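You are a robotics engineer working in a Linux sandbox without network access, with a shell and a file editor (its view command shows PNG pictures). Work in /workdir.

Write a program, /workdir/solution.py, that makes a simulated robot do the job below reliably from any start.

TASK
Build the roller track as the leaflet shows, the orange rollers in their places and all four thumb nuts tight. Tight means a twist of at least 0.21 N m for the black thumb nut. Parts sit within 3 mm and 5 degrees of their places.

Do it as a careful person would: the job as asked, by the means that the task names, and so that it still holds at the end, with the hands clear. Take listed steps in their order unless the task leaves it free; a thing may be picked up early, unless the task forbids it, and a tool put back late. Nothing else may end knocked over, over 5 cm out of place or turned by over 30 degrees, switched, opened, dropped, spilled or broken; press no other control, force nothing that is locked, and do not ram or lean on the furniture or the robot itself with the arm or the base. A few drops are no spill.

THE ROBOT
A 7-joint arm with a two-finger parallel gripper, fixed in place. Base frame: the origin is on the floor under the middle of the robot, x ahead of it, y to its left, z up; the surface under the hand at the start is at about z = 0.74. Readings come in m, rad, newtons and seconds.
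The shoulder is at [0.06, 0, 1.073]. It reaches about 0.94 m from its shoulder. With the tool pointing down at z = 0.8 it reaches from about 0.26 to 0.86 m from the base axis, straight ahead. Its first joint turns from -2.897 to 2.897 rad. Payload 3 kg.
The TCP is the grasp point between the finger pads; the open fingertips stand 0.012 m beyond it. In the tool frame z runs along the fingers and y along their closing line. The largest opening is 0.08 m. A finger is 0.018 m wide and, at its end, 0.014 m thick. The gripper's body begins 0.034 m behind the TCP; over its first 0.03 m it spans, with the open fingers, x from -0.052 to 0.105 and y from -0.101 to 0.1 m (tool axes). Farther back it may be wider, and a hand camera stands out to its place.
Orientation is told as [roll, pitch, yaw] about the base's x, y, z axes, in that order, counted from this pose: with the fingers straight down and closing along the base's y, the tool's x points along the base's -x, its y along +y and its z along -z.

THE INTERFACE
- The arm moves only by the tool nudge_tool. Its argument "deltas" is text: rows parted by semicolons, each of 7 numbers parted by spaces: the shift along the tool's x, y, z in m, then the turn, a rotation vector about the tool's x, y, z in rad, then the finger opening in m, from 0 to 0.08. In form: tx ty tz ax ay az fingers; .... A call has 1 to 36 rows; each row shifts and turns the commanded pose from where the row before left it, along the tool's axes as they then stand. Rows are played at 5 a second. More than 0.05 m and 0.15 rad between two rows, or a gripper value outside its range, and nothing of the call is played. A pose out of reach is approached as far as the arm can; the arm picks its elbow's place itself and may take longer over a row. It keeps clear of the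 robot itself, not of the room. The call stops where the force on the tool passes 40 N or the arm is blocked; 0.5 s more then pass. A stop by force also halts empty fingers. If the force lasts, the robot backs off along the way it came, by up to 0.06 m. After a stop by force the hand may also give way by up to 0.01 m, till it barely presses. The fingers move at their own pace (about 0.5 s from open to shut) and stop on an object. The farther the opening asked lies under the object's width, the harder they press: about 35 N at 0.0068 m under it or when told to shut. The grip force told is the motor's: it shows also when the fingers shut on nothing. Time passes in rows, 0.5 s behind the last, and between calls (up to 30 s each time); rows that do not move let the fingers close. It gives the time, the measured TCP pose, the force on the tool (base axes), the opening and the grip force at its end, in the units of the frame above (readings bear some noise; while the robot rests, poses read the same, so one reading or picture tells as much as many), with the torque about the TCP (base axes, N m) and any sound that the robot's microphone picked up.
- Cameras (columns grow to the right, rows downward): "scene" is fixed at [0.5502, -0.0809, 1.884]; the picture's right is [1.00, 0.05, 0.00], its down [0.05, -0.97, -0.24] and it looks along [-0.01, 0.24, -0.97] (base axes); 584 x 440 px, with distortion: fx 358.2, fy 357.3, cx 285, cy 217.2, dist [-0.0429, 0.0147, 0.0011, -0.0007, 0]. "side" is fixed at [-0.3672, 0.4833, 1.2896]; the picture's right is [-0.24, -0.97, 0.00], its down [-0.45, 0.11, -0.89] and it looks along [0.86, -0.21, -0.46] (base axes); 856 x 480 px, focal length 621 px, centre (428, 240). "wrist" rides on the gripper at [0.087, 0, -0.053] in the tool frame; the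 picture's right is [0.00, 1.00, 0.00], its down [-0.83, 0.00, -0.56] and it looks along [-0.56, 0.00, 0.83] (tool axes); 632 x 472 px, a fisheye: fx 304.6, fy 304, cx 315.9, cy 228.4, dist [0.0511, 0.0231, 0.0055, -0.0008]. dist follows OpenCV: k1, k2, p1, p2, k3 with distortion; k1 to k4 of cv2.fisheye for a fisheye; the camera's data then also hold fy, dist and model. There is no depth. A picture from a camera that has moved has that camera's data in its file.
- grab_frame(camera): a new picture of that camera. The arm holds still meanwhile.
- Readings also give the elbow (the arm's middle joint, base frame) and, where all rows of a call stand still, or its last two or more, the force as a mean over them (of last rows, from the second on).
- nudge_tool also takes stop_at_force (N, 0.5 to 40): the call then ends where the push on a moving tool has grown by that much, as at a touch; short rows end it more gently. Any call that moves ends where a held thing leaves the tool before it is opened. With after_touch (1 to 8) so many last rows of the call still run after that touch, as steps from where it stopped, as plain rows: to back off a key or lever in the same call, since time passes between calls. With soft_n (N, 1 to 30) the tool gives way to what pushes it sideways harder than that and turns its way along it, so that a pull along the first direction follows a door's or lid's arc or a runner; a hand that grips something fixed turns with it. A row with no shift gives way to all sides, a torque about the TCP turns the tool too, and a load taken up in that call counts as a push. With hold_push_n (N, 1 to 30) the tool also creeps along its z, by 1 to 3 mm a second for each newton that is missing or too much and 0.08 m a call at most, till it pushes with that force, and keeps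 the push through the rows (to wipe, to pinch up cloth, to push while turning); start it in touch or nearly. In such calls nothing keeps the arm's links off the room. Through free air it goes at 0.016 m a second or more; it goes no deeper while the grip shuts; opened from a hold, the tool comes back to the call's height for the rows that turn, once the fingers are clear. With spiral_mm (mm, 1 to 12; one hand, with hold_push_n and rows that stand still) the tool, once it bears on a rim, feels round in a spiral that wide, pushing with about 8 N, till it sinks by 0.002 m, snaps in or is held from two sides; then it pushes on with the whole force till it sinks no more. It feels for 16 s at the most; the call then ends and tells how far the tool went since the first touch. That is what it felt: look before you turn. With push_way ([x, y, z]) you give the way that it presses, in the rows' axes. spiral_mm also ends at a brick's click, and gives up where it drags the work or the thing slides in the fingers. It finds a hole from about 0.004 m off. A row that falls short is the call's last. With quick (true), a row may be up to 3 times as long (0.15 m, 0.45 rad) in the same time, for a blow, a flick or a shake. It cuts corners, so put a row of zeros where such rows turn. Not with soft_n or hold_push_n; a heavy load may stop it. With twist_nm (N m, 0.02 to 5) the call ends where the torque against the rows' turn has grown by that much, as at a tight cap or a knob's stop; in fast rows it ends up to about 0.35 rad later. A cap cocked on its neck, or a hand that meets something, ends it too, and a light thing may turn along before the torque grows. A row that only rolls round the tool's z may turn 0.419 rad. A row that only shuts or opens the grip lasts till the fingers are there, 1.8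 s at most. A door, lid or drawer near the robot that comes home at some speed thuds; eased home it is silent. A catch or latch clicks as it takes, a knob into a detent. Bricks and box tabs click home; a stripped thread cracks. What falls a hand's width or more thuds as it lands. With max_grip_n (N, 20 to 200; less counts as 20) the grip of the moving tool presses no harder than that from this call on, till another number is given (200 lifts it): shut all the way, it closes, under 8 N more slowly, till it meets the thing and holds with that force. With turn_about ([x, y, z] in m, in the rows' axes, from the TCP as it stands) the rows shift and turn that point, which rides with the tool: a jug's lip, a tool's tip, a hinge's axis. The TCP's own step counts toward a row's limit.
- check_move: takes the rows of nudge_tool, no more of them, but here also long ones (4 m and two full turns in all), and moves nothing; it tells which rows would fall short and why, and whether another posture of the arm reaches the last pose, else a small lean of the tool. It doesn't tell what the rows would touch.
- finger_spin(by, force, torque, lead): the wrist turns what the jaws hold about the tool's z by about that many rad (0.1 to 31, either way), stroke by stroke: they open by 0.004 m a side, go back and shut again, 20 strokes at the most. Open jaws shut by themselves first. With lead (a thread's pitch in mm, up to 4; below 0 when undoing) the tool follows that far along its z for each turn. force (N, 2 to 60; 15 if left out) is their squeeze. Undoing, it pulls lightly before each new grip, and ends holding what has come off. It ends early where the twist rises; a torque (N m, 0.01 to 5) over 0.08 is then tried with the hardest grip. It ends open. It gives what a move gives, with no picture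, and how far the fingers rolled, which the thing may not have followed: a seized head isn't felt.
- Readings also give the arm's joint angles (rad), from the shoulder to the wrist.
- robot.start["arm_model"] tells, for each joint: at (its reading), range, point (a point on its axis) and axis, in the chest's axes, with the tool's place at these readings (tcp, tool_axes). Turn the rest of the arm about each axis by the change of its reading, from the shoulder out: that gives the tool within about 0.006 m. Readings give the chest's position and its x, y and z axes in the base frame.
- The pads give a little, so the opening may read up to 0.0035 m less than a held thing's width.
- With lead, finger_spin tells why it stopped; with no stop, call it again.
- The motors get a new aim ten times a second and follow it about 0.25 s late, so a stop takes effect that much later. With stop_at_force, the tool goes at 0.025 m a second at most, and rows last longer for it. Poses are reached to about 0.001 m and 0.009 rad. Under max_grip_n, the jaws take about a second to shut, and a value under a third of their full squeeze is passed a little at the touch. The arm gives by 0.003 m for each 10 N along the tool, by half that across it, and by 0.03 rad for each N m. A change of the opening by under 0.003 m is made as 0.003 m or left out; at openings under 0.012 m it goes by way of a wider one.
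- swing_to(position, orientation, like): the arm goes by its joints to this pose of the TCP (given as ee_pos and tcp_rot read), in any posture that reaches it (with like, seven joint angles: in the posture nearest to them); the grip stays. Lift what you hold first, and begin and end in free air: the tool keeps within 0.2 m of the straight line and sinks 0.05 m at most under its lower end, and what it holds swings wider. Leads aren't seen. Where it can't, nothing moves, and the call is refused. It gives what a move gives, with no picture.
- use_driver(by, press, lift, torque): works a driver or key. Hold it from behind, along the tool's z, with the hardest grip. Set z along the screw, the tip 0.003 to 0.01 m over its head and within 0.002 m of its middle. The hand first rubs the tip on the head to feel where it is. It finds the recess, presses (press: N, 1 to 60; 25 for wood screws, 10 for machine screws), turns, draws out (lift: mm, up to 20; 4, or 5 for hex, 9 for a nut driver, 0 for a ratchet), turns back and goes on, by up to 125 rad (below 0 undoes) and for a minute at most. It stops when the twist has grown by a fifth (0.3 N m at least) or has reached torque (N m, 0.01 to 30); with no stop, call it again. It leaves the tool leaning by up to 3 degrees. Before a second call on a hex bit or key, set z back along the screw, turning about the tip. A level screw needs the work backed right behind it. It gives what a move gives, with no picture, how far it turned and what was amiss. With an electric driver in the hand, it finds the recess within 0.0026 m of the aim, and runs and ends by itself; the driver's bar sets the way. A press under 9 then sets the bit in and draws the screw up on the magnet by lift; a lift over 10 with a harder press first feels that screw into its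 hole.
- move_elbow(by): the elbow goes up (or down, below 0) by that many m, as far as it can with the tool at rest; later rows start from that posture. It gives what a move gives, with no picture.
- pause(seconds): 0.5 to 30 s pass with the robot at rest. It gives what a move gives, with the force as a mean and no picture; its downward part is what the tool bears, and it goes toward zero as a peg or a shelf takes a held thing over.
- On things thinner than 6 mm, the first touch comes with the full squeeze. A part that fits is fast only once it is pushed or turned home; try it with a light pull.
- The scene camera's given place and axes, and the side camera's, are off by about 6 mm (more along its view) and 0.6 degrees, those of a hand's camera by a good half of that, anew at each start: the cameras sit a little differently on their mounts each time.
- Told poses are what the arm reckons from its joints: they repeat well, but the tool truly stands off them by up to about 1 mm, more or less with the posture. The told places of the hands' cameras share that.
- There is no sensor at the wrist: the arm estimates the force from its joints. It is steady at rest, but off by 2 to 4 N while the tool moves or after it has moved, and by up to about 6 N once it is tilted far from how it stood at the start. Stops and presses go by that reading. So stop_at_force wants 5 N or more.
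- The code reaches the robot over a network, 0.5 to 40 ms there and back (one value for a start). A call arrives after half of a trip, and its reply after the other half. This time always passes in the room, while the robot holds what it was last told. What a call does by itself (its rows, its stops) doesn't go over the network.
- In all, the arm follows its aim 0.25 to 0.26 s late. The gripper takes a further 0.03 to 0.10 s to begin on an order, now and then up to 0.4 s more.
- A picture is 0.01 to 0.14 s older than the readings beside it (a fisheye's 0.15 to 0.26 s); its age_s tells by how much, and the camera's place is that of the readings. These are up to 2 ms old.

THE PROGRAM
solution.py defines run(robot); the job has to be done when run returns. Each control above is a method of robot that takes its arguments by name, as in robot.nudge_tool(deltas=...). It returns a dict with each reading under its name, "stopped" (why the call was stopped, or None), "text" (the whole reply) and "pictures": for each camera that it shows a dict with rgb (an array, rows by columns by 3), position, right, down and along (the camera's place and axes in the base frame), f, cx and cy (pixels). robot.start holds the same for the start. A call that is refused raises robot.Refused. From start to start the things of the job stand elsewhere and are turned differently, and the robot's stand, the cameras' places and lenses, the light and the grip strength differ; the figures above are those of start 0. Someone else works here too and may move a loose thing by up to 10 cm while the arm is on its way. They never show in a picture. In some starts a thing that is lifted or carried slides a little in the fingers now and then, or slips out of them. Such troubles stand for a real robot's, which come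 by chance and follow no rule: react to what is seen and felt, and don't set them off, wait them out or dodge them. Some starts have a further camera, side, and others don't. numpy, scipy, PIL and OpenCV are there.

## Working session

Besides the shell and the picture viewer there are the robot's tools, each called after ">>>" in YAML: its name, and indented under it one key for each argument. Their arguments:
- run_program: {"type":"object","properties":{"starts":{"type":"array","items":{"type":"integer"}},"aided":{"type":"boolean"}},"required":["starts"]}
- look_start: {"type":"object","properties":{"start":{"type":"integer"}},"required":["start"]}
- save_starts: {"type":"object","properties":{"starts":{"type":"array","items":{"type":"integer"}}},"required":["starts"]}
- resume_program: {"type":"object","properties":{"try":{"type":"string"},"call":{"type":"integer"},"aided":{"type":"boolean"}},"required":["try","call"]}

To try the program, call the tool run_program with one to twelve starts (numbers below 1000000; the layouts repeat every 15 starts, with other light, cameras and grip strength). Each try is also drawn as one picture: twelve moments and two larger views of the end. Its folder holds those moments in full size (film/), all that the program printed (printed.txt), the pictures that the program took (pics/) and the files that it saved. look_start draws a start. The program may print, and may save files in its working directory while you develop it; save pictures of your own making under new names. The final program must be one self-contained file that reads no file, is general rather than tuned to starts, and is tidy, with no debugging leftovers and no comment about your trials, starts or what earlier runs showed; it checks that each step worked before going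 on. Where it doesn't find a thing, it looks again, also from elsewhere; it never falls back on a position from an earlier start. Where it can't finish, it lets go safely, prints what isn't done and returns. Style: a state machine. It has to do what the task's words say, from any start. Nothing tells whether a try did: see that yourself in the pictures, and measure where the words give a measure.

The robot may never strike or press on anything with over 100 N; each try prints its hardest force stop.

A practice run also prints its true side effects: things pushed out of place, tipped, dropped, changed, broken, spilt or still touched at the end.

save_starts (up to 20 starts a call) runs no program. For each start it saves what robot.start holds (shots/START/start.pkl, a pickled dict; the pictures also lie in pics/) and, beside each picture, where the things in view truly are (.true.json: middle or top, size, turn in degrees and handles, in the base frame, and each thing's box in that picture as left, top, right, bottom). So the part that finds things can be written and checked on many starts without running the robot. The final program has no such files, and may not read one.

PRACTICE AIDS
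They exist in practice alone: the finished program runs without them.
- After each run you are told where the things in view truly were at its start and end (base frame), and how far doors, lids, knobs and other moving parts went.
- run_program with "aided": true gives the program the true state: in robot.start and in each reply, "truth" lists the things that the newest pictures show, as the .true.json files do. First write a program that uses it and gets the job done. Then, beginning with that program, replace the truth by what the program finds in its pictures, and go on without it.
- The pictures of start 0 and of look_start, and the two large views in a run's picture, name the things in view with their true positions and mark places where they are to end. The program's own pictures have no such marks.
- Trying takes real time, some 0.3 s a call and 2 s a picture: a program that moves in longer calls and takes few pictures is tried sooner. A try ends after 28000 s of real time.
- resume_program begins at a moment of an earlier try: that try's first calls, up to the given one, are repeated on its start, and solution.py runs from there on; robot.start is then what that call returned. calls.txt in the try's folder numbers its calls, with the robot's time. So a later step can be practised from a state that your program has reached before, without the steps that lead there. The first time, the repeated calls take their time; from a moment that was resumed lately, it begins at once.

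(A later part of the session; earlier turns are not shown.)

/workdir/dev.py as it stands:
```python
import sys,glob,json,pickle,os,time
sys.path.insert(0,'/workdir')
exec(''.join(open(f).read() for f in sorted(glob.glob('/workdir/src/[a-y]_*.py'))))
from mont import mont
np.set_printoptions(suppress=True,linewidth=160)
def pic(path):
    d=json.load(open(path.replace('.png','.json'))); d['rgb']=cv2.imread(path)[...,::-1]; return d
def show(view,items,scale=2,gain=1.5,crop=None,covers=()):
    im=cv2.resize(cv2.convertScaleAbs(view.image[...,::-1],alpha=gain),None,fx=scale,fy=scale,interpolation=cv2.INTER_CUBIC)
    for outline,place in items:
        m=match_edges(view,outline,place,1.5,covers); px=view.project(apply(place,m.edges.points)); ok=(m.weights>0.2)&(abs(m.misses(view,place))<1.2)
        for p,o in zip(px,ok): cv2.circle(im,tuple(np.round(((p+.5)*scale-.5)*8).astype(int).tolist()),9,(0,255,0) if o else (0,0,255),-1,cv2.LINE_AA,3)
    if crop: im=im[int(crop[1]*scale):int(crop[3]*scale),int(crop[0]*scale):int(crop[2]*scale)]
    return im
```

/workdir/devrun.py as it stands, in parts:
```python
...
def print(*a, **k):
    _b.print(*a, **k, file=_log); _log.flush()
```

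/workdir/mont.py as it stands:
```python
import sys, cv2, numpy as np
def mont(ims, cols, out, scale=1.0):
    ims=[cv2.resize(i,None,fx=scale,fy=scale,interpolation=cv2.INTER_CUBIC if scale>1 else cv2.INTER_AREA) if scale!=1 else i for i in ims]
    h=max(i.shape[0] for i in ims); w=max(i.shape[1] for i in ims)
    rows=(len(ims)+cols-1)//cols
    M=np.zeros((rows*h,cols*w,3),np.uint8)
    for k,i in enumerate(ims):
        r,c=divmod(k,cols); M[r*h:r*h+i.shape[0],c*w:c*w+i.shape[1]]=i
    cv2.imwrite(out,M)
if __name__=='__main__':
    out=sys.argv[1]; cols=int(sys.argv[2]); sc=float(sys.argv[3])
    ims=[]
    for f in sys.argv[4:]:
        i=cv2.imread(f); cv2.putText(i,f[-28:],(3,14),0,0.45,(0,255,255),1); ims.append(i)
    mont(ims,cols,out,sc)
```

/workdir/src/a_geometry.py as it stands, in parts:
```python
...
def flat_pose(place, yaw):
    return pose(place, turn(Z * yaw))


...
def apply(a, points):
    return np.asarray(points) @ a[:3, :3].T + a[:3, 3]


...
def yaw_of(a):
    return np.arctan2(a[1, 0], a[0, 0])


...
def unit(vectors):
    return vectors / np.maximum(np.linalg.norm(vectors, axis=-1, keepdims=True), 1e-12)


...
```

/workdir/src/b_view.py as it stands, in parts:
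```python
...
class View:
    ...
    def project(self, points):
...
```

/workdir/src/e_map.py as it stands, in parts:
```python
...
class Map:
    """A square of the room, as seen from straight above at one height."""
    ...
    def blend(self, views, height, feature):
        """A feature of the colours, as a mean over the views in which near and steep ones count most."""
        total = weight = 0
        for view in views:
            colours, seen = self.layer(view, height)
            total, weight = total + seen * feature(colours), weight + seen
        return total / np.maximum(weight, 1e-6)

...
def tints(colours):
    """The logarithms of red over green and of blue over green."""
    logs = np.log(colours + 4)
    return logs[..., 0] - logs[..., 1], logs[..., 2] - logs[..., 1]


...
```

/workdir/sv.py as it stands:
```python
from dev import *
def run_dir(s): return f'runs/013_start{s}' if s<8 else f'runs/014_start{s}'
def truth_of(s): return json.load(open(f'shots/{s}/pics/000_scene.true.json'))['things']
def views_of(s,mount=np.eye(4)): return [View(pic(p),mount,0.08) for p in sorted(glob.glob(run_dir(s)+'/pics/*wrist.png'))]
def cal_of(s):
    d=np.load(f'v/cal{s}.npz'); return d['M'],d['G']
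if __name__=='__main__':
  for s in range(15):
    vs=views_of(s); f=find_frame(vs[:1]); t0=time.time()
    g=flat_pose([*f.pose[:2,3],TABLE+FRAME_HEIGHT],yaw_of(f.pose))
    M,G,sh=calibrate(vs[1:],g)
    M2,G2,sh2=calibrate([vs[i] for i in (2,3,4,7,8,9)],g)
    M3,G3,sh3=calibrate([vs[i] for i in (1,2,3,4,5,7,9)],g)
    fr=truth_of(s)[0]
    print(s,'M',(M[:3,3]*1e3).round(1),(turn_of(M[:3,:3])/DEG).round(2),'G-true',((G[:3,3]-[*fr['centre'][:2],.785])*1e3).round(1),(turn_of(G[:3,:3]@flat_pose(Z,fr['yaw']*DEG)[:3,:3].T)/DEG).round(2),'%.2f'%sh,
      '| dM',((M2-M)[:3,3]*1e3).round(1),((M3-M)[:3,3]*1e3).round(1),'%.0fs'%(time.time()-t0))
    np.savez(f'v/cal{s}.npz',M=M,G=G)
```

View /workdir/v/a.png

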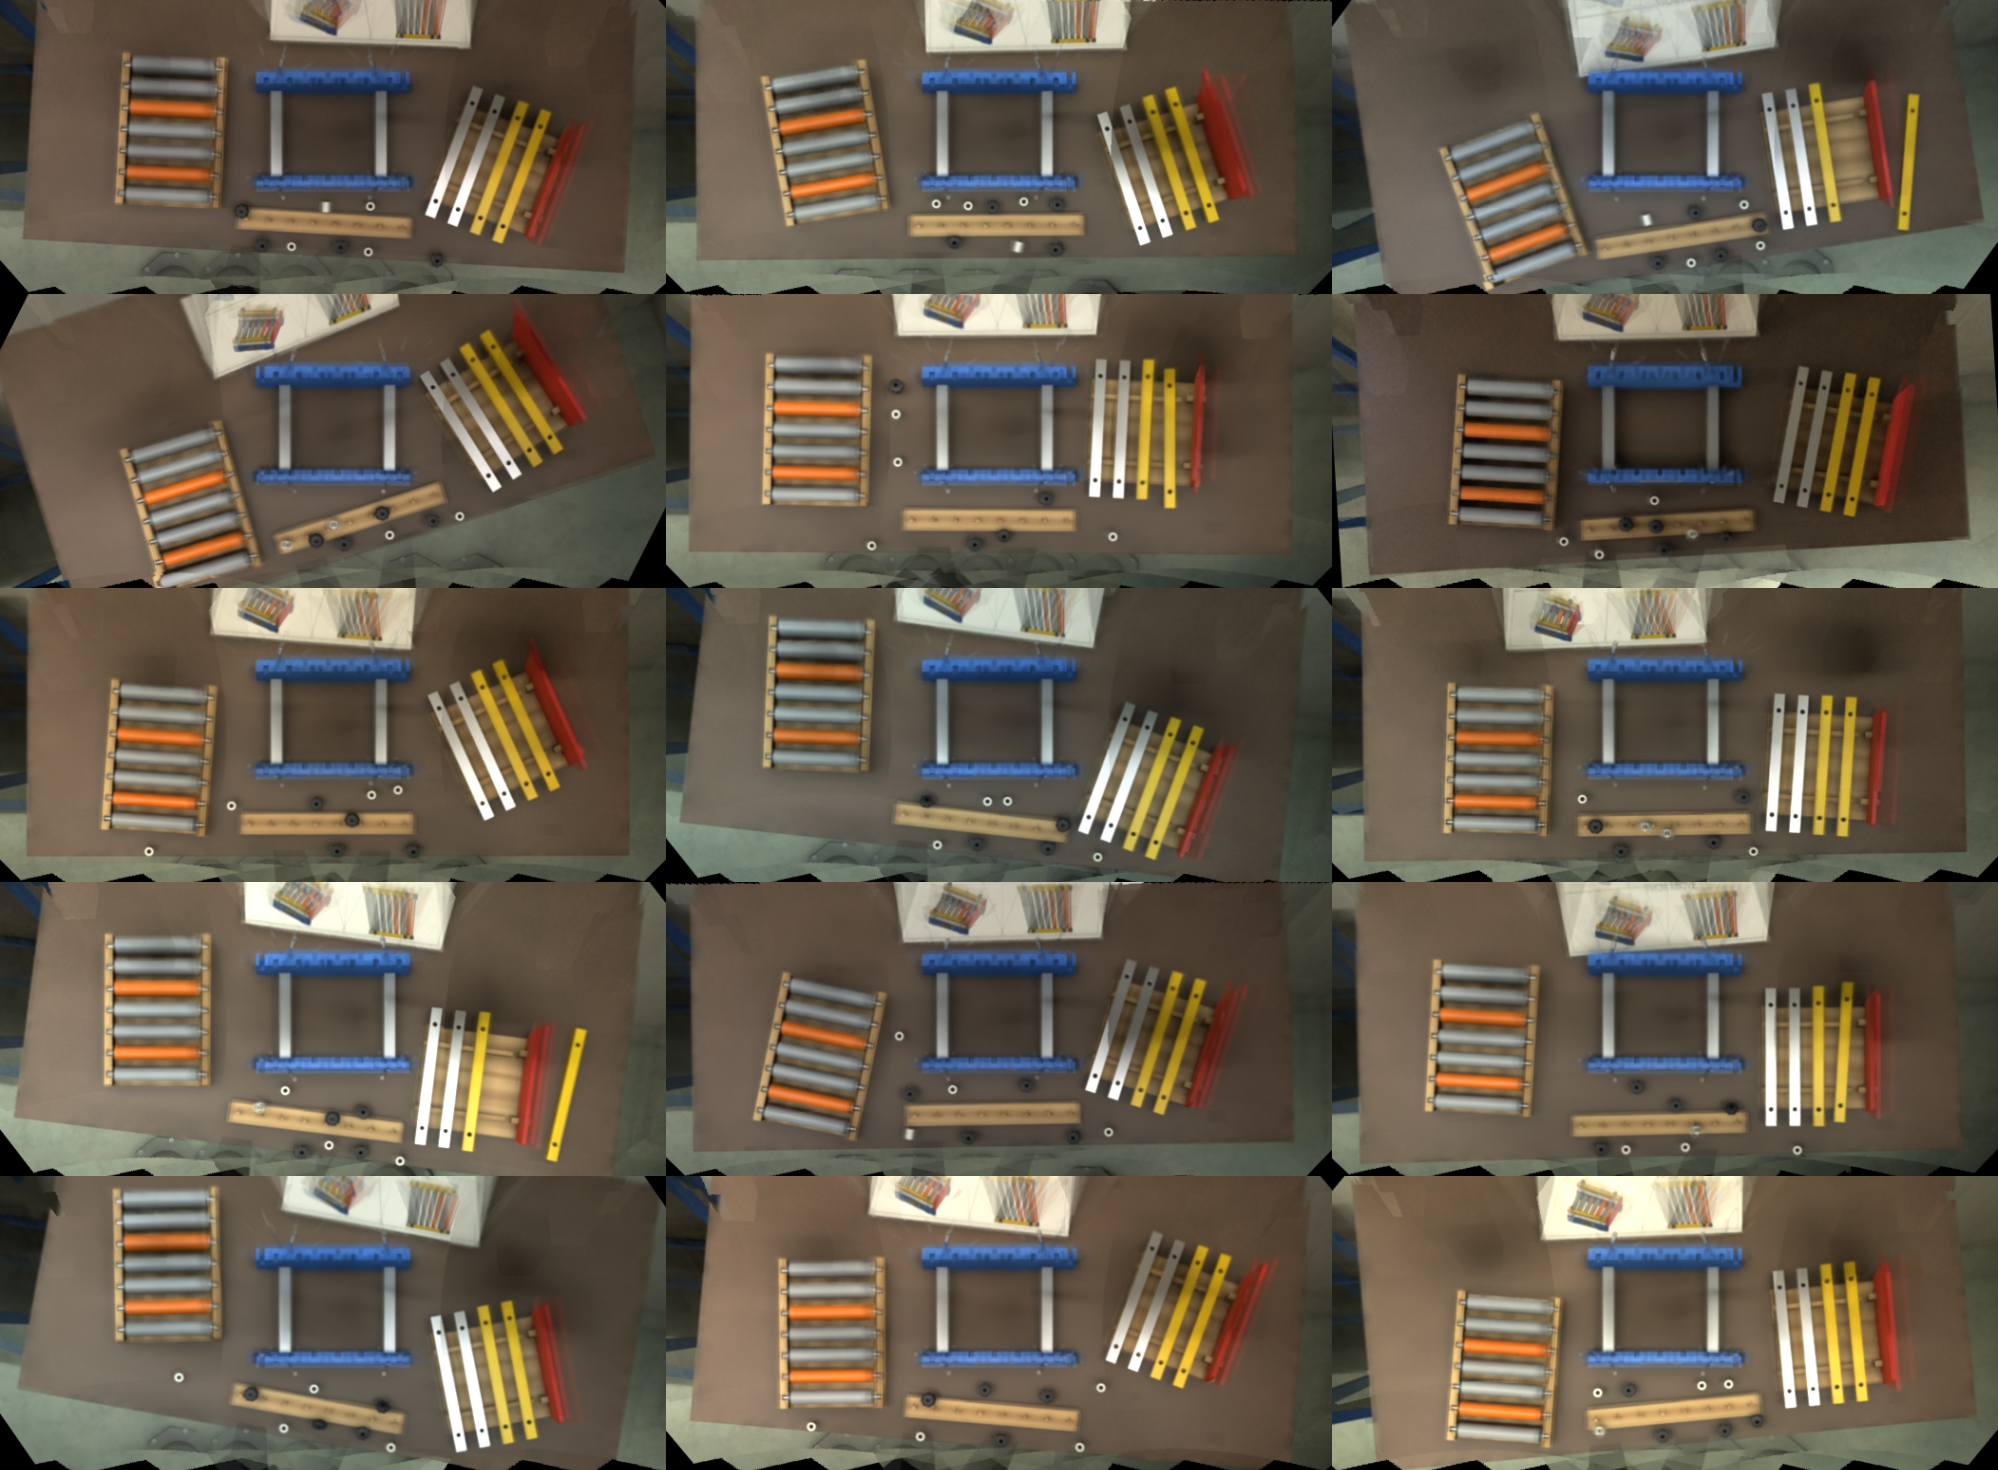

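```bash
cd /workdir && cat > t6.py <<'E'
from sv import *
ims=[]
for s in range(15):
    M,G=cal_of(s); vs=views_of(s,M)[1:]
    ch=Map(G[:3,3],0.7,0.003)
    rgb=np.dstack([ch.blend(vs,0.762,lambda c:c[...,k]) for k in (0,1,2)])
    def at(p):
        c,r=np.round((np.array(p[:2])-ch.corner)/ch.cell).astype(int); return rgb[r,c]
    tab=np.median([at(apply(G,[x,y,0])) for x in (-.07,-.03,0.01,.05) for y in (-.05,0,.05)]+[at(apply(G,[x,y,0])) for x in (-.18,.18) for y in (-.1,-.05,0,.05,.1)],0)
    def d(c): r,b=tints(c); r0,b0=tints(tab); return '%5.2f %5.2f %4.1f'%(r-r0,b-b0,c[1]/tab[1])
    o=f'{s:2d} tab {tab.round()} %.2f %.2f'%tints(tab)
    T=truth_of(s)
    for n in ('grey','orange','keeper','yellow','red'):
        t=[x for x in T if n in x['name']][0]; o+=f' |{n[:3]} '+d(at(t['centre']))
    o+=' |blu '+d(at(apply(G,[0,.108,0])))
    print(o)
    ang=yaw_of(G); ang+=np.pi*(np.cross(G[:3,0],G[:3,3])[2]<0); F=flat_pose(G[:3,3],ang)
    if s in (0,2,3,7,9,11,12,13):
        xs,ys=np.meshgrid(np.arange(-.26,.28,.0006),np.arange(-.09,-.32,-.0006)); v=vs[2]
        px=v.project(apply(F,np.dstack([xs,ys,np.full_like(xs,-.028)]))).astype(np.float32)
        ims.append(cv2.convertScaleAbs(cv2.remap(v.image,px[...,0],px[...,1],cv2.INTER_CUBIC)[...,::-1],alpha=2))
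mont(ims,2,'v/a.png',1)
E
python3 t6.py
```

```text
 0 tab [50. 41. 34.] 0.17 -0.17 |gre -0.16  0.15  2.6 |ora  0.45 -0.44  1.9 |kee -0.13  0.11  2.6 |yel  0.06 -1.02  2.7 |red  0.78 -0.31  0.7 |blu -0.60  0.64  1.2
 1 tab [58. 51. 43.] 0.12 -0.16 |gre -0.16  0.13  2.8 |ora  0.39 -0.36  2.2 |kee -0.13  0.11  3.1 |yel  0.06 -1.26  2.1 |red  1.01 -0.31  0.4 |blu -0.60  0.63  1.1
 2 tab [54. 49. 44.] 0.07 -0.10 |gre -0.15  0.14  2.6 |ora  0.49 -0.63  1.8 |kee -0.12  0.12  3.0 |yel  0.04 -0.79  2.6 |red  0.86 -0.26  0.5 |blu -0.61  0.62  1.2
 3 tab [55. 46. 38.] 0.16 -0.17 |gre -0.17  0.15  2.6 |ora  0.44 -0.46  2.0 |kee -0.14  0.12  2.8 |yel  0.06 -1.18  2.3 |red  1.02 -0.37  0.4 |blu -0.47  0.57  1.8
 4 tab [63. 54. 45.] 0.15 -0.17 |gre -0.17  0.14  2.5 |ora  0.43 -0.48  1.9 |kee -0.14  0.12  3.0 |yel  0.04 -1.00  2.4 |red  0.74 -0.32  0.6 |blu -0.60  0.63  1.2
 5 tab [41. 33. 26.] 0.19 -0.22 |gre -0.20  0.19  2.8 |ora  0.48 -0.66  2.0 |kee -0.16  0.07  2.3 |yel  0.05 -1.41  2.5 |red  0.95 -0.11  0.7 |blu -0.66  0.67  1.3
 6 tab [59. 49. 38.] 0.17 -0.23 |gre -0.17  0.14  2.7 |ora  0.46 -0.55  2.0 |kee -0.15  0.15  3.3 |yel  0.03 -0.90  2.4 |red  0.90 -0.35  0.4 |blu -0.61  0.66  1.1
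 7 tab [52. 48. 41.] 0.07 -0.15 |gre -0.17  0.14  2.4 |ora  0.40 -0.38  1.9 |kee -0.12  0.15  3.7 |yel  0.03 -0.76  2.9 |red  0.74 -0.32  0.6 |blu -0.61  0.64  1.1
 8 tab [55. 48. 39.] 0.13 -0.19 |gre -0.16  0.15  2.5 |ora  0.43 -0.45  2.0 |kee -0.13  0.15  3.4 |yel  0.02 -0.76  2.8 |red  0.72 -0.37  0.6 |blu -0.61  0.63  1.2
 9 tab [67. 59. 49.] 0.12 -0.17 |gre -0.16  0.15  2.5 |ora  0.43 -0.41  1.8 |kee -0.13  0.16  3.7 |yel  0.03 -0.88  2.9 |red  0.85 -0.21  0.7 |blu -0.47  0.58  1.7
10 tab [49. 42. 36.] 0.13 -0.15 |gre -0.16  0.15  2.7 |ora  0.43 -0.43  2.3 |kee -0.13  0.08  1.6 |yel  0.07 -1.37  2.0 |red  0.81 -0.34  0.5 |blu -0.61  0.64  1.1
11 tab [56. 48. 39.] 0.13 -0.19 |gre -0.16  0.15  2.8 |ora  0.37 -0.34  2.4 |kee -0.13  0.15  3.8 |yel  0.03 -0.85  2.9 |red  0.75 -0.32  0.7 |blu -0.59  0.63  1.1
12 tab [59. 53. 46.] 0.09 -0.14 |gre -0.16  0.13  2.3 |ora  0.41 -0.37  2.0 |kee -0.11  0.13  4.1 |yel  0.03 -0.73  2.8 |red  0.86 -0.32  0.6 |blu -0.46  0.56  1.8
13 tab [67. 56. 45.] 0.17 -0.19 |gre -0.16  0.15  2.5 |ora  0.41 -0.46  2.0 |kee -0.12  0.08  1.6 |yel  0.04 -1.30  2.1 |red  0.82 -0.38  0.5 |blu -0.58  0.63  1.2
14 tab [70. 60. 47.] 0.15 -0.22 |gre -0.16  0.15  2.5 |ora  0.37 -0.35  2.1 |kee -0.14  0.17  2.9 |yel  0.03 -0.90  2.5 |red  0.87 -0.32  0.5 |blu -0.59  0.63  1.1
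```

View /workdir/v/a.png

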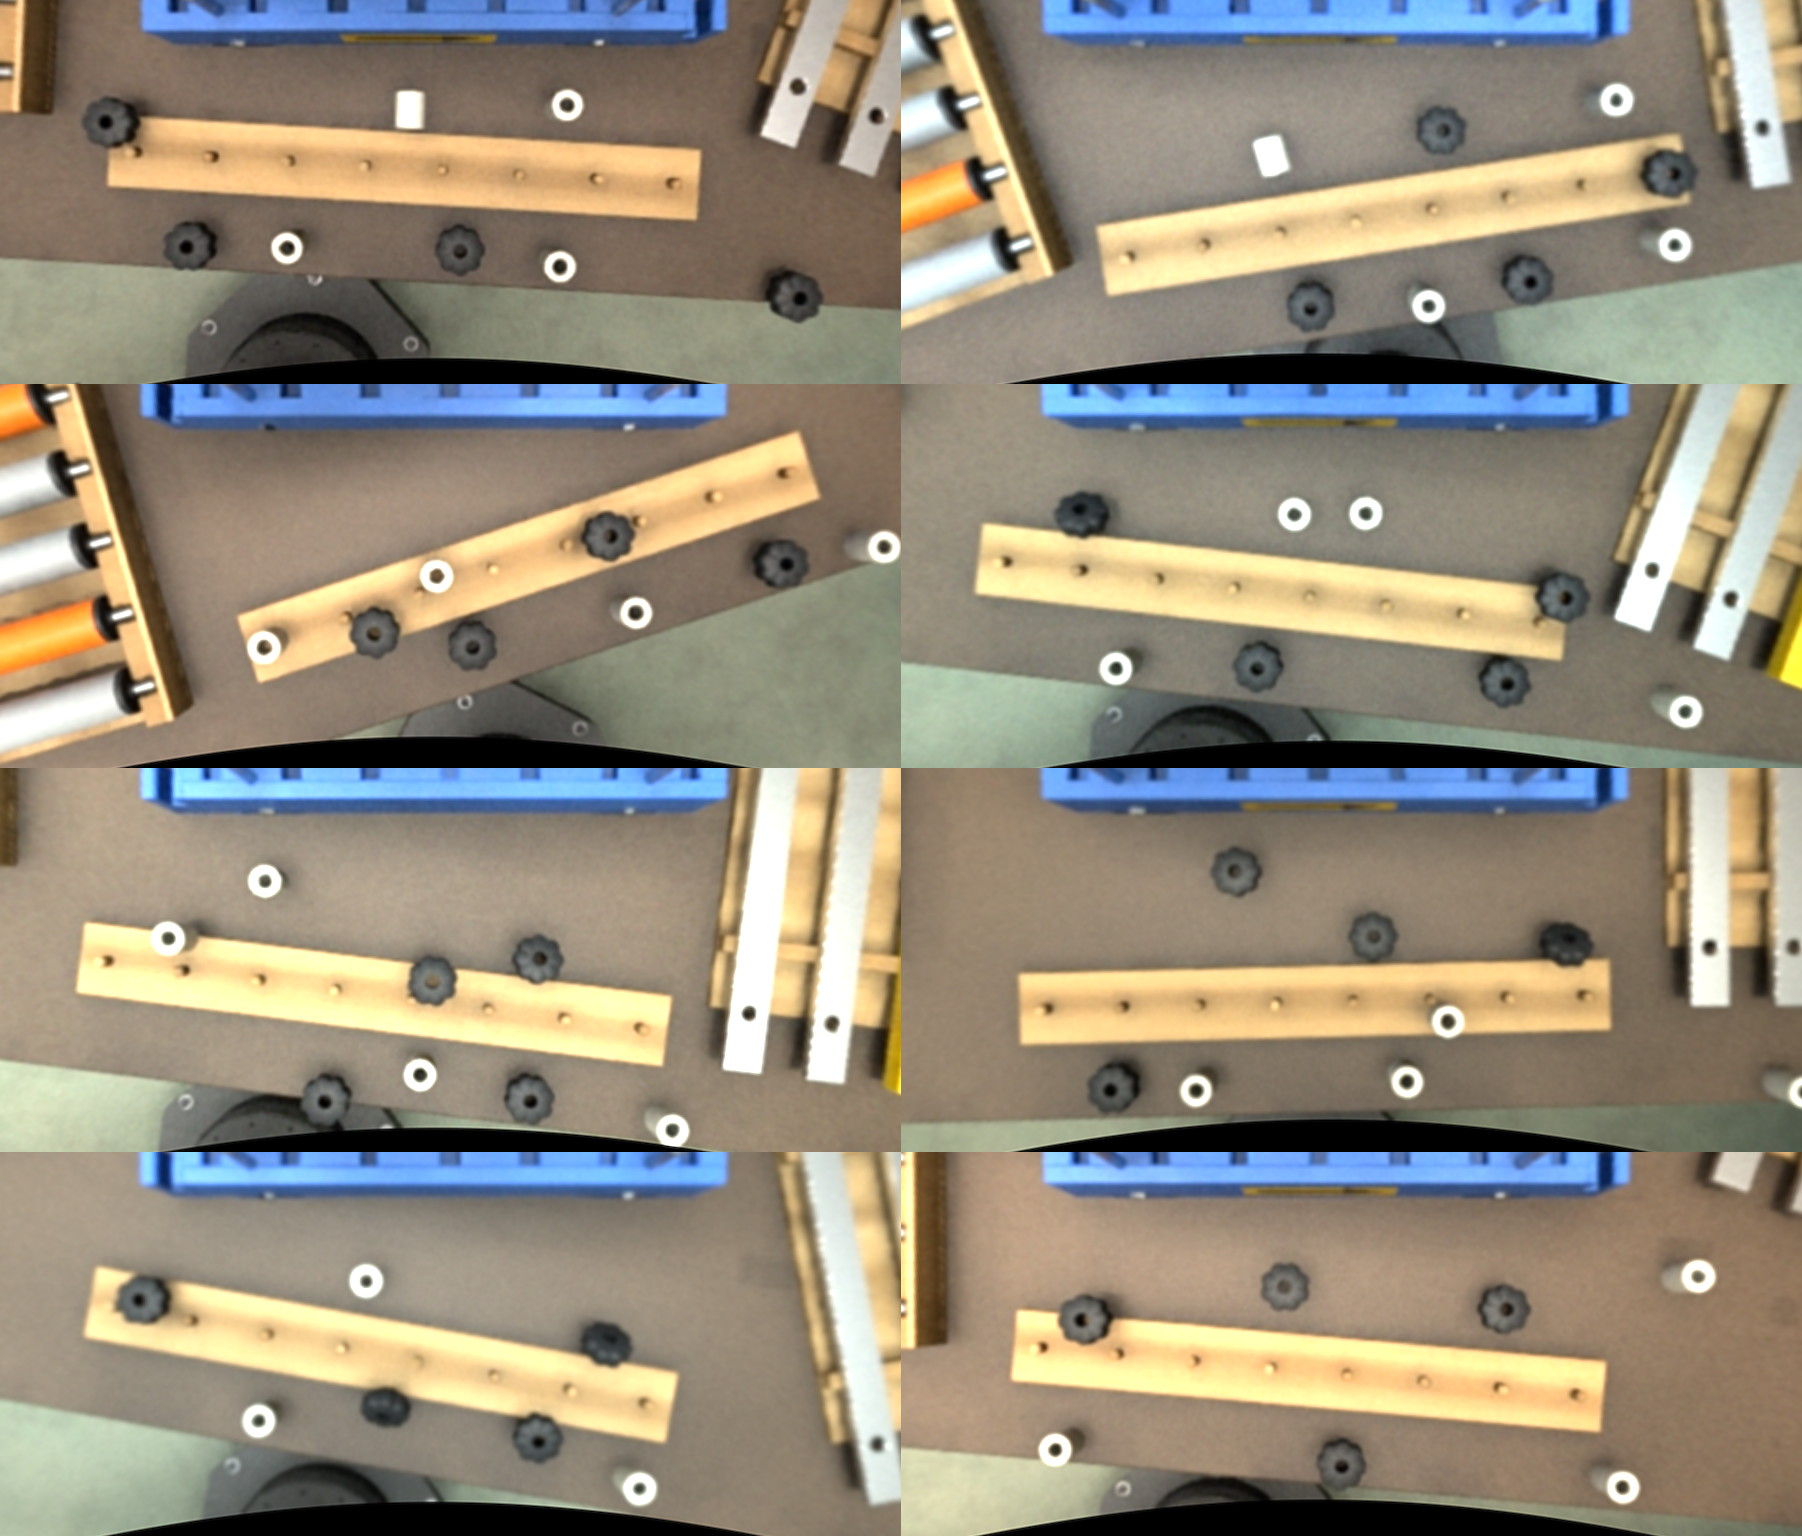

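```bash
cd /workdir && cat > t7.py <<'E'
from sv import *
def crop(v,p,half=0.028,n=180,gain=3):
    z=unit(p-v.eye); x=unit(np.cross(z,Z+1e-3*Y)); y=np.cross(z,x)
    a,b=np.meshgrid(*[np.linspace(-half,half,n)]*2)
    px=v.project(p+a[...,None]*x+b[...,None]*y).astype(np.float32)
    return cv2.convertScaleAbs(cv2.remap(v.image,px[...,0],px[...,1],cv2.INTER_CUBIC)[...,::-1],alpha=gain)
if __name__=='__main__':
  ims=[]
  for s,(c,r) in ((7,(1082-900,513-384)),(11,(1566-900,943-768)),(12,(606,1343-1152)),(12,(386,1407-1152)),(12,(538,1438-1152)),(0,(110,120))):
    M,G=cal_of(s); vs=views_of(s,M)[1:]
    ang=yaw_of(G); ang+=np.pi*(np.cross(G[:3,0],G[:3,3])[2]<0); F=flat_pose(G[:3,3],ang)
    p=apply(F,[-.26+c*.0006,-.09-r*.0006,-.028]); print(s,p)
    for v in vs: ims.append(crop(v,p))
  mont(ims,10,'v/a.png',1)
E
python3 t7.py
```

```text
7 [0.35922216 0.31538478 0.75699998]
11 [0.51320509 0.22921583 0.757     ]
12 [0.49831585 0.17244539 0.75699984]
12 [0.36787479 0.2158469  0.75699984]
12 [0.43235486 0.14872223 0.75699984]
0 [0.3408644  0.31058897 0.75700004]
```

View /workdir/v/a.png

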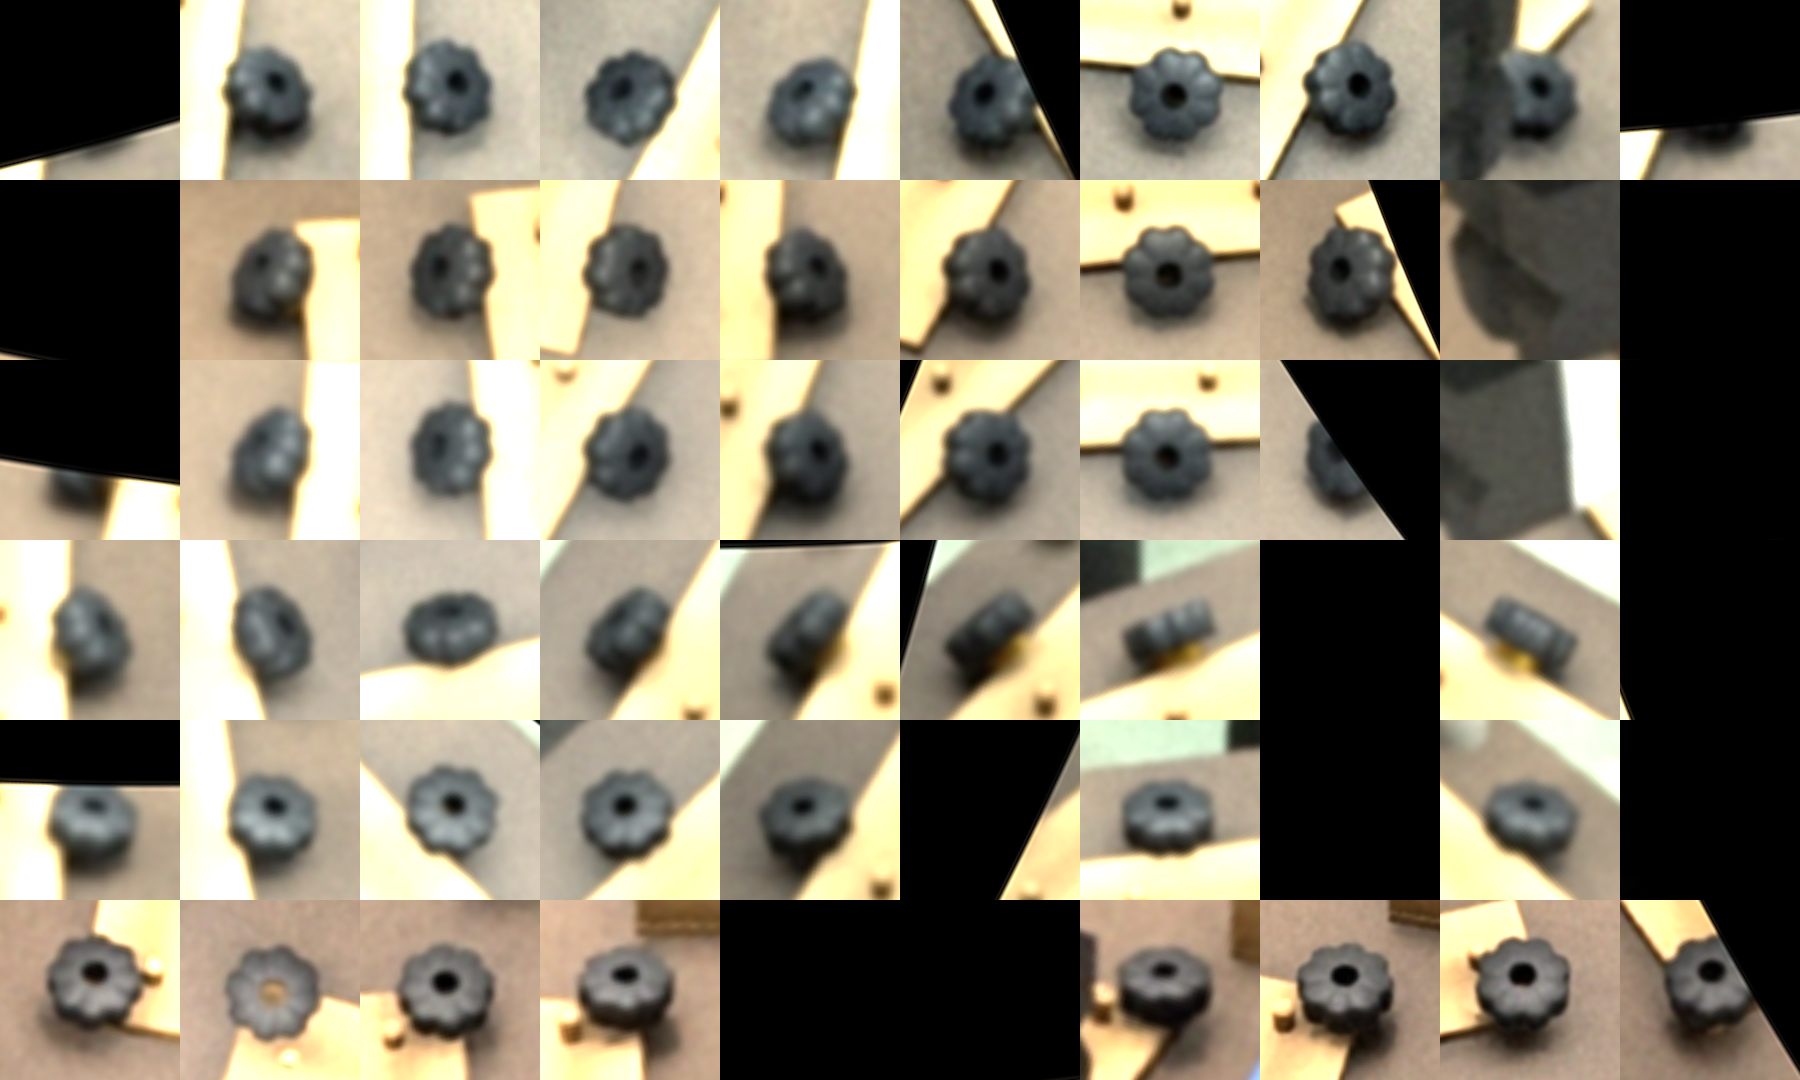

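```bash
cd /workdir && ls runs/009_start0/pics | grep wrist.png | tr '\n' ' '; echo; ls runs/010_start0/pics | grep wrist.png | tr '\n' ' '; echo;  ls runs/011_start0/pics | grep wrist.png | tr '\n' ' '; python3 mont.py v/a.png 5 0.62 $(for n in 144 151 155 157 164 169 171 180 184 186 ; do ls runs/009_start0/pics/${n}_wrist.png; done) $(ls runs/009_start0/pics/{19,20,21}*_wrist.png) $(ls runs/010_start0/pics/2[3-5]*wrist.png)
```

```text
088_wrist.png 096_wrist.png 098_wrist.png 105_wrist.png 111_wrist.png 113_wrist.png 121_wrist.png 126_wrist.png 130_wrist.png 137_wrist.png 142_wrist.png 144_wrist.png 151_wrist.png 155_wrist.png 157_wrist.png 164_wrist.png 169_wrist.png 171_wrist.png 180_wrist.png 184_wrist.png 186_wrist.png 189_wrist.png 191_wrist.png 193_wrist.png 195_wrist.png 198_wrist.png 200_wrist.png 204_wrist.png 206_wrist.png 209_wrist.png 211_wrist.png 213_wrist.png 
218_wrist.png 227_wrist.png 231_wrist.png 233_wrist.png 240_wrist.png 243_wrist.png 245_wrist.png 248_wrist.png 251_wrist.png 254_wrist.png 256_wrist.png 
000_wrist.png 010_wrist.png 024_wrist.png 039_wrist.png 047_wrist.png 054_wrist.png 057_wrist.png 060_wrist.png 066_wrist.png 088_wrist.png 121_wrist.png 125_wrist.png 
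```

View /workdir/v/a.png

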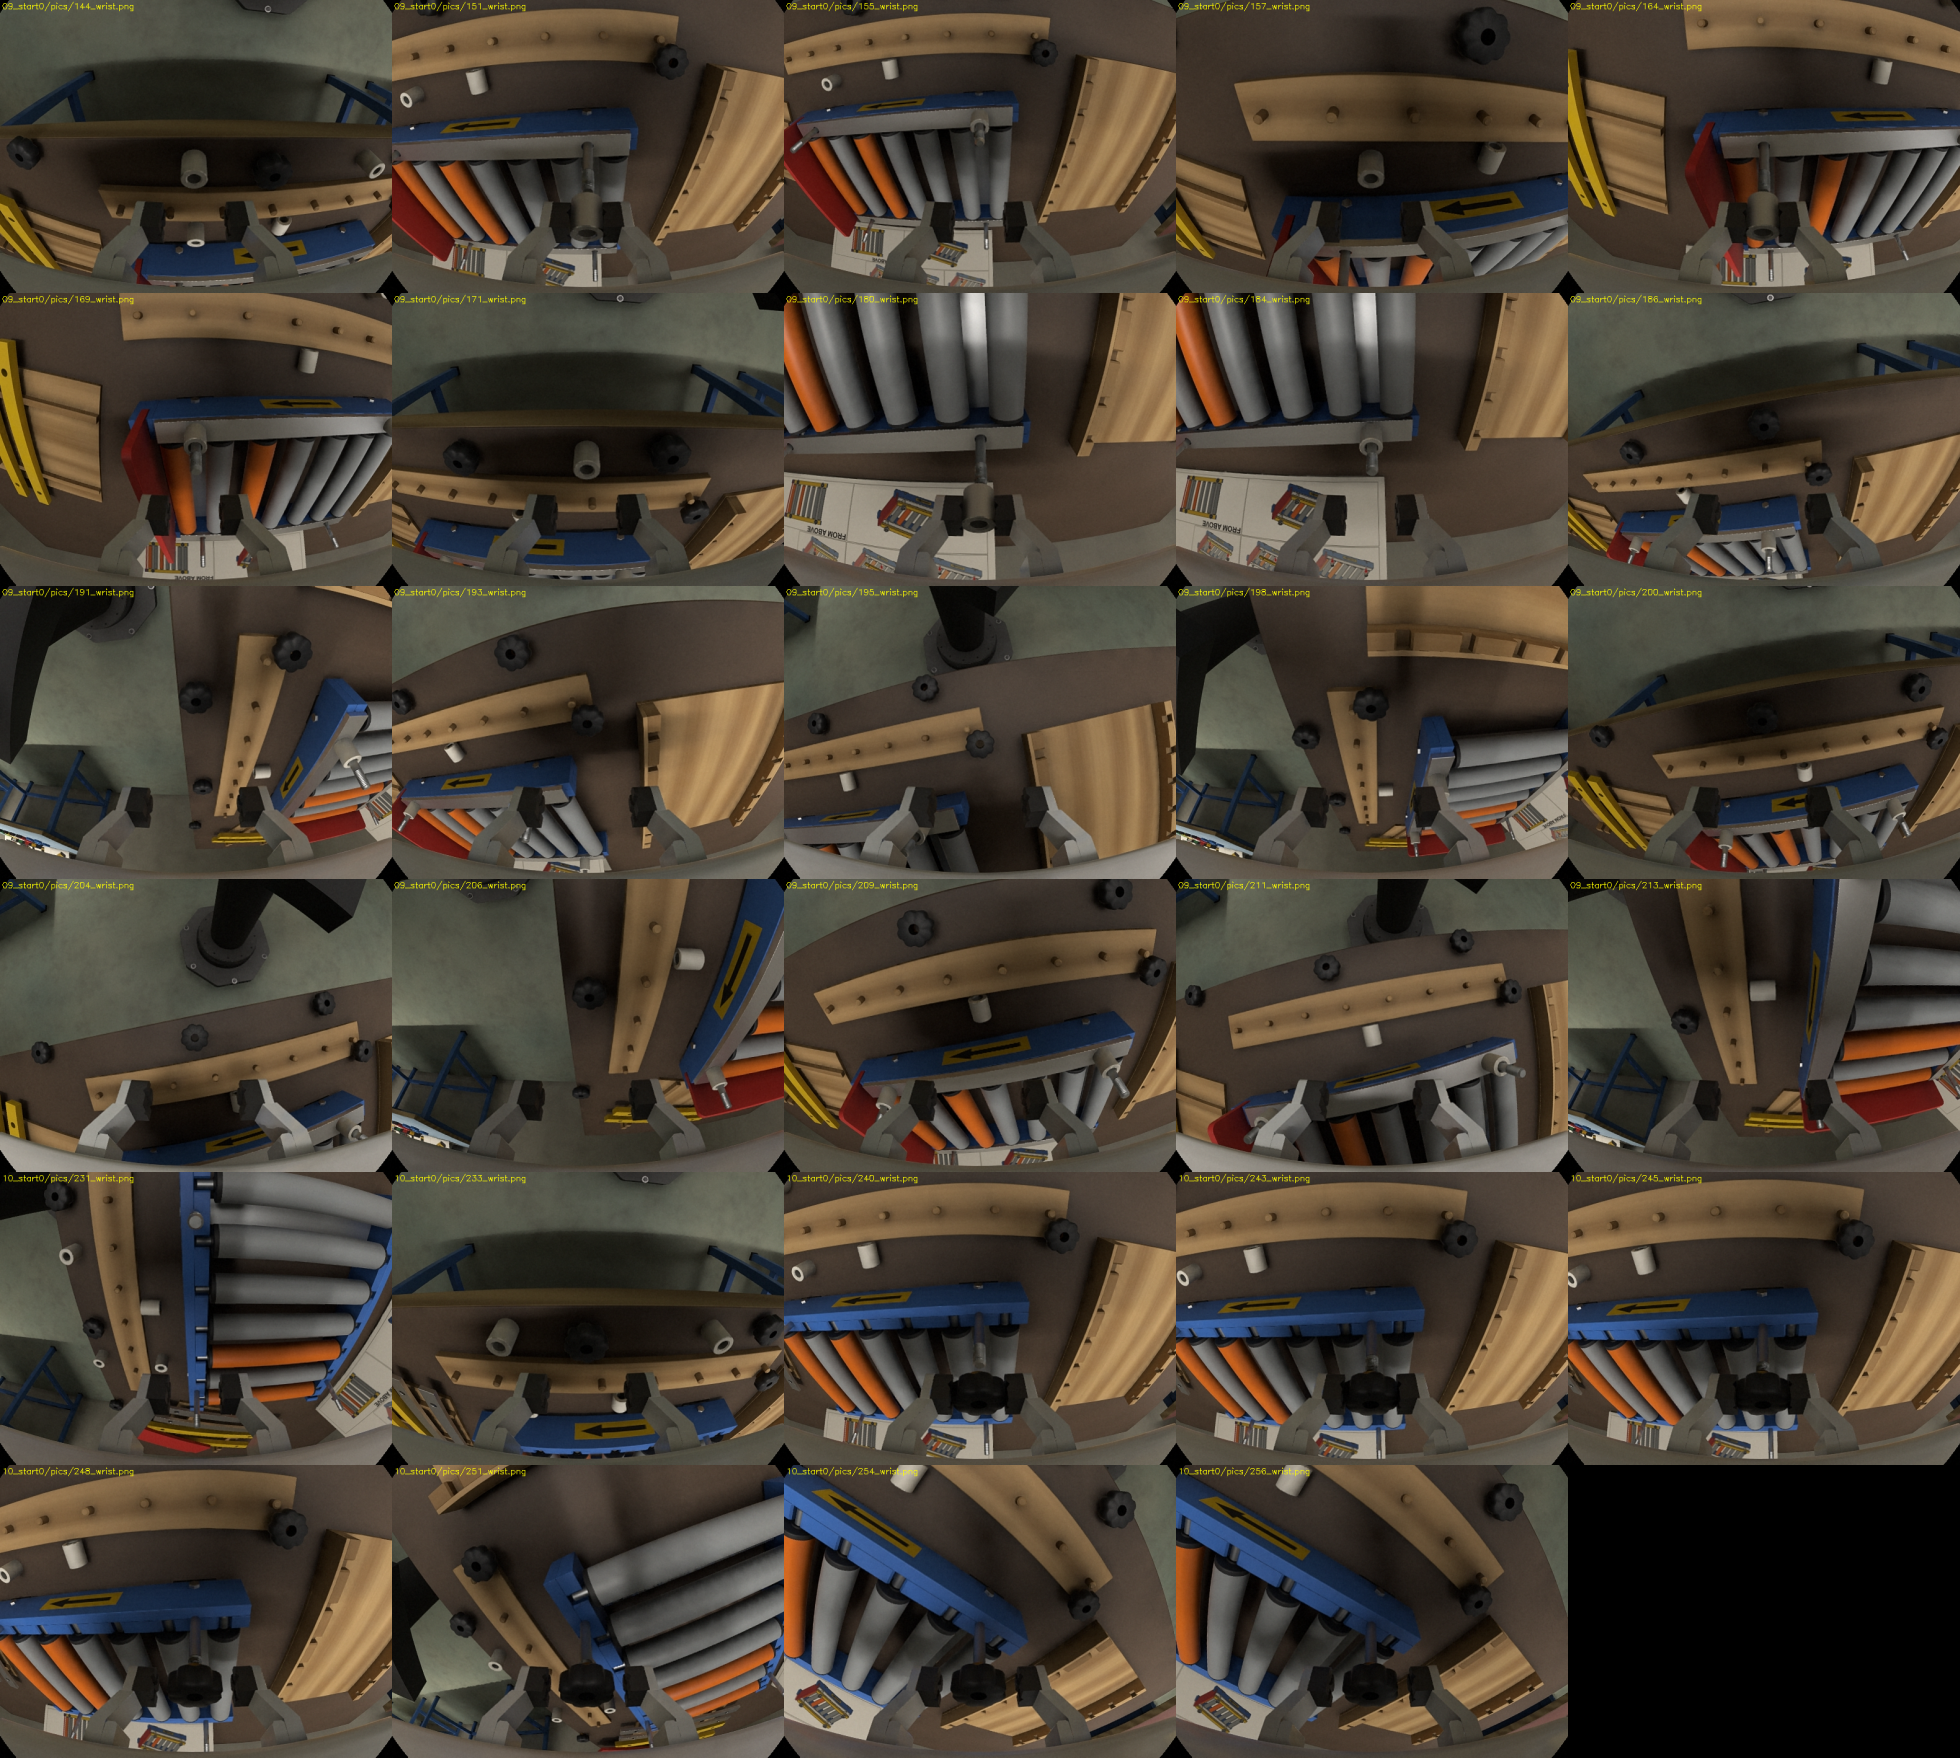

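```bash
cd /workdir && cat > t8.py <<'E'
from dev import *
ims=[]
for f,(x,y) in (('009_start0/pics/157',(493,58)),('009_start0/pics/191',(472,108)),('009_start0/pics/193',(195,110)),('009_start0/pics/198',(314,190)),('009_start0/pics/200',(312,212)),('010_start0/pics/233',(314,268)),('010_start0/pics/240',(316,350)),('010_start0/pics/251',(312,350)),('010_start0/pics/254',(312,350)),('010_start0/pics/248',(314,345)),('011_start0/pics/054',(316,350)),('011_start0/pics/057',(316,350)),('011_start0/pics/060',(316,350)),('011_start0/pics/066',(316,350)),('011_start0/pics/125',(316,270))):
    im=cv2.imread(f'runs/{f}_wrist.png'); im=cv2.copyMakeBorder(im,70,70,70,70,0)[y+8:y+132,x+8:x+132]
    ims.append((255*np.clip(im/120.,0,1)**0.7).astype(np.uint8))
mont(ims,5,'v/a.png',3)
E
python3 t8.py
```

```text
(no output)
```

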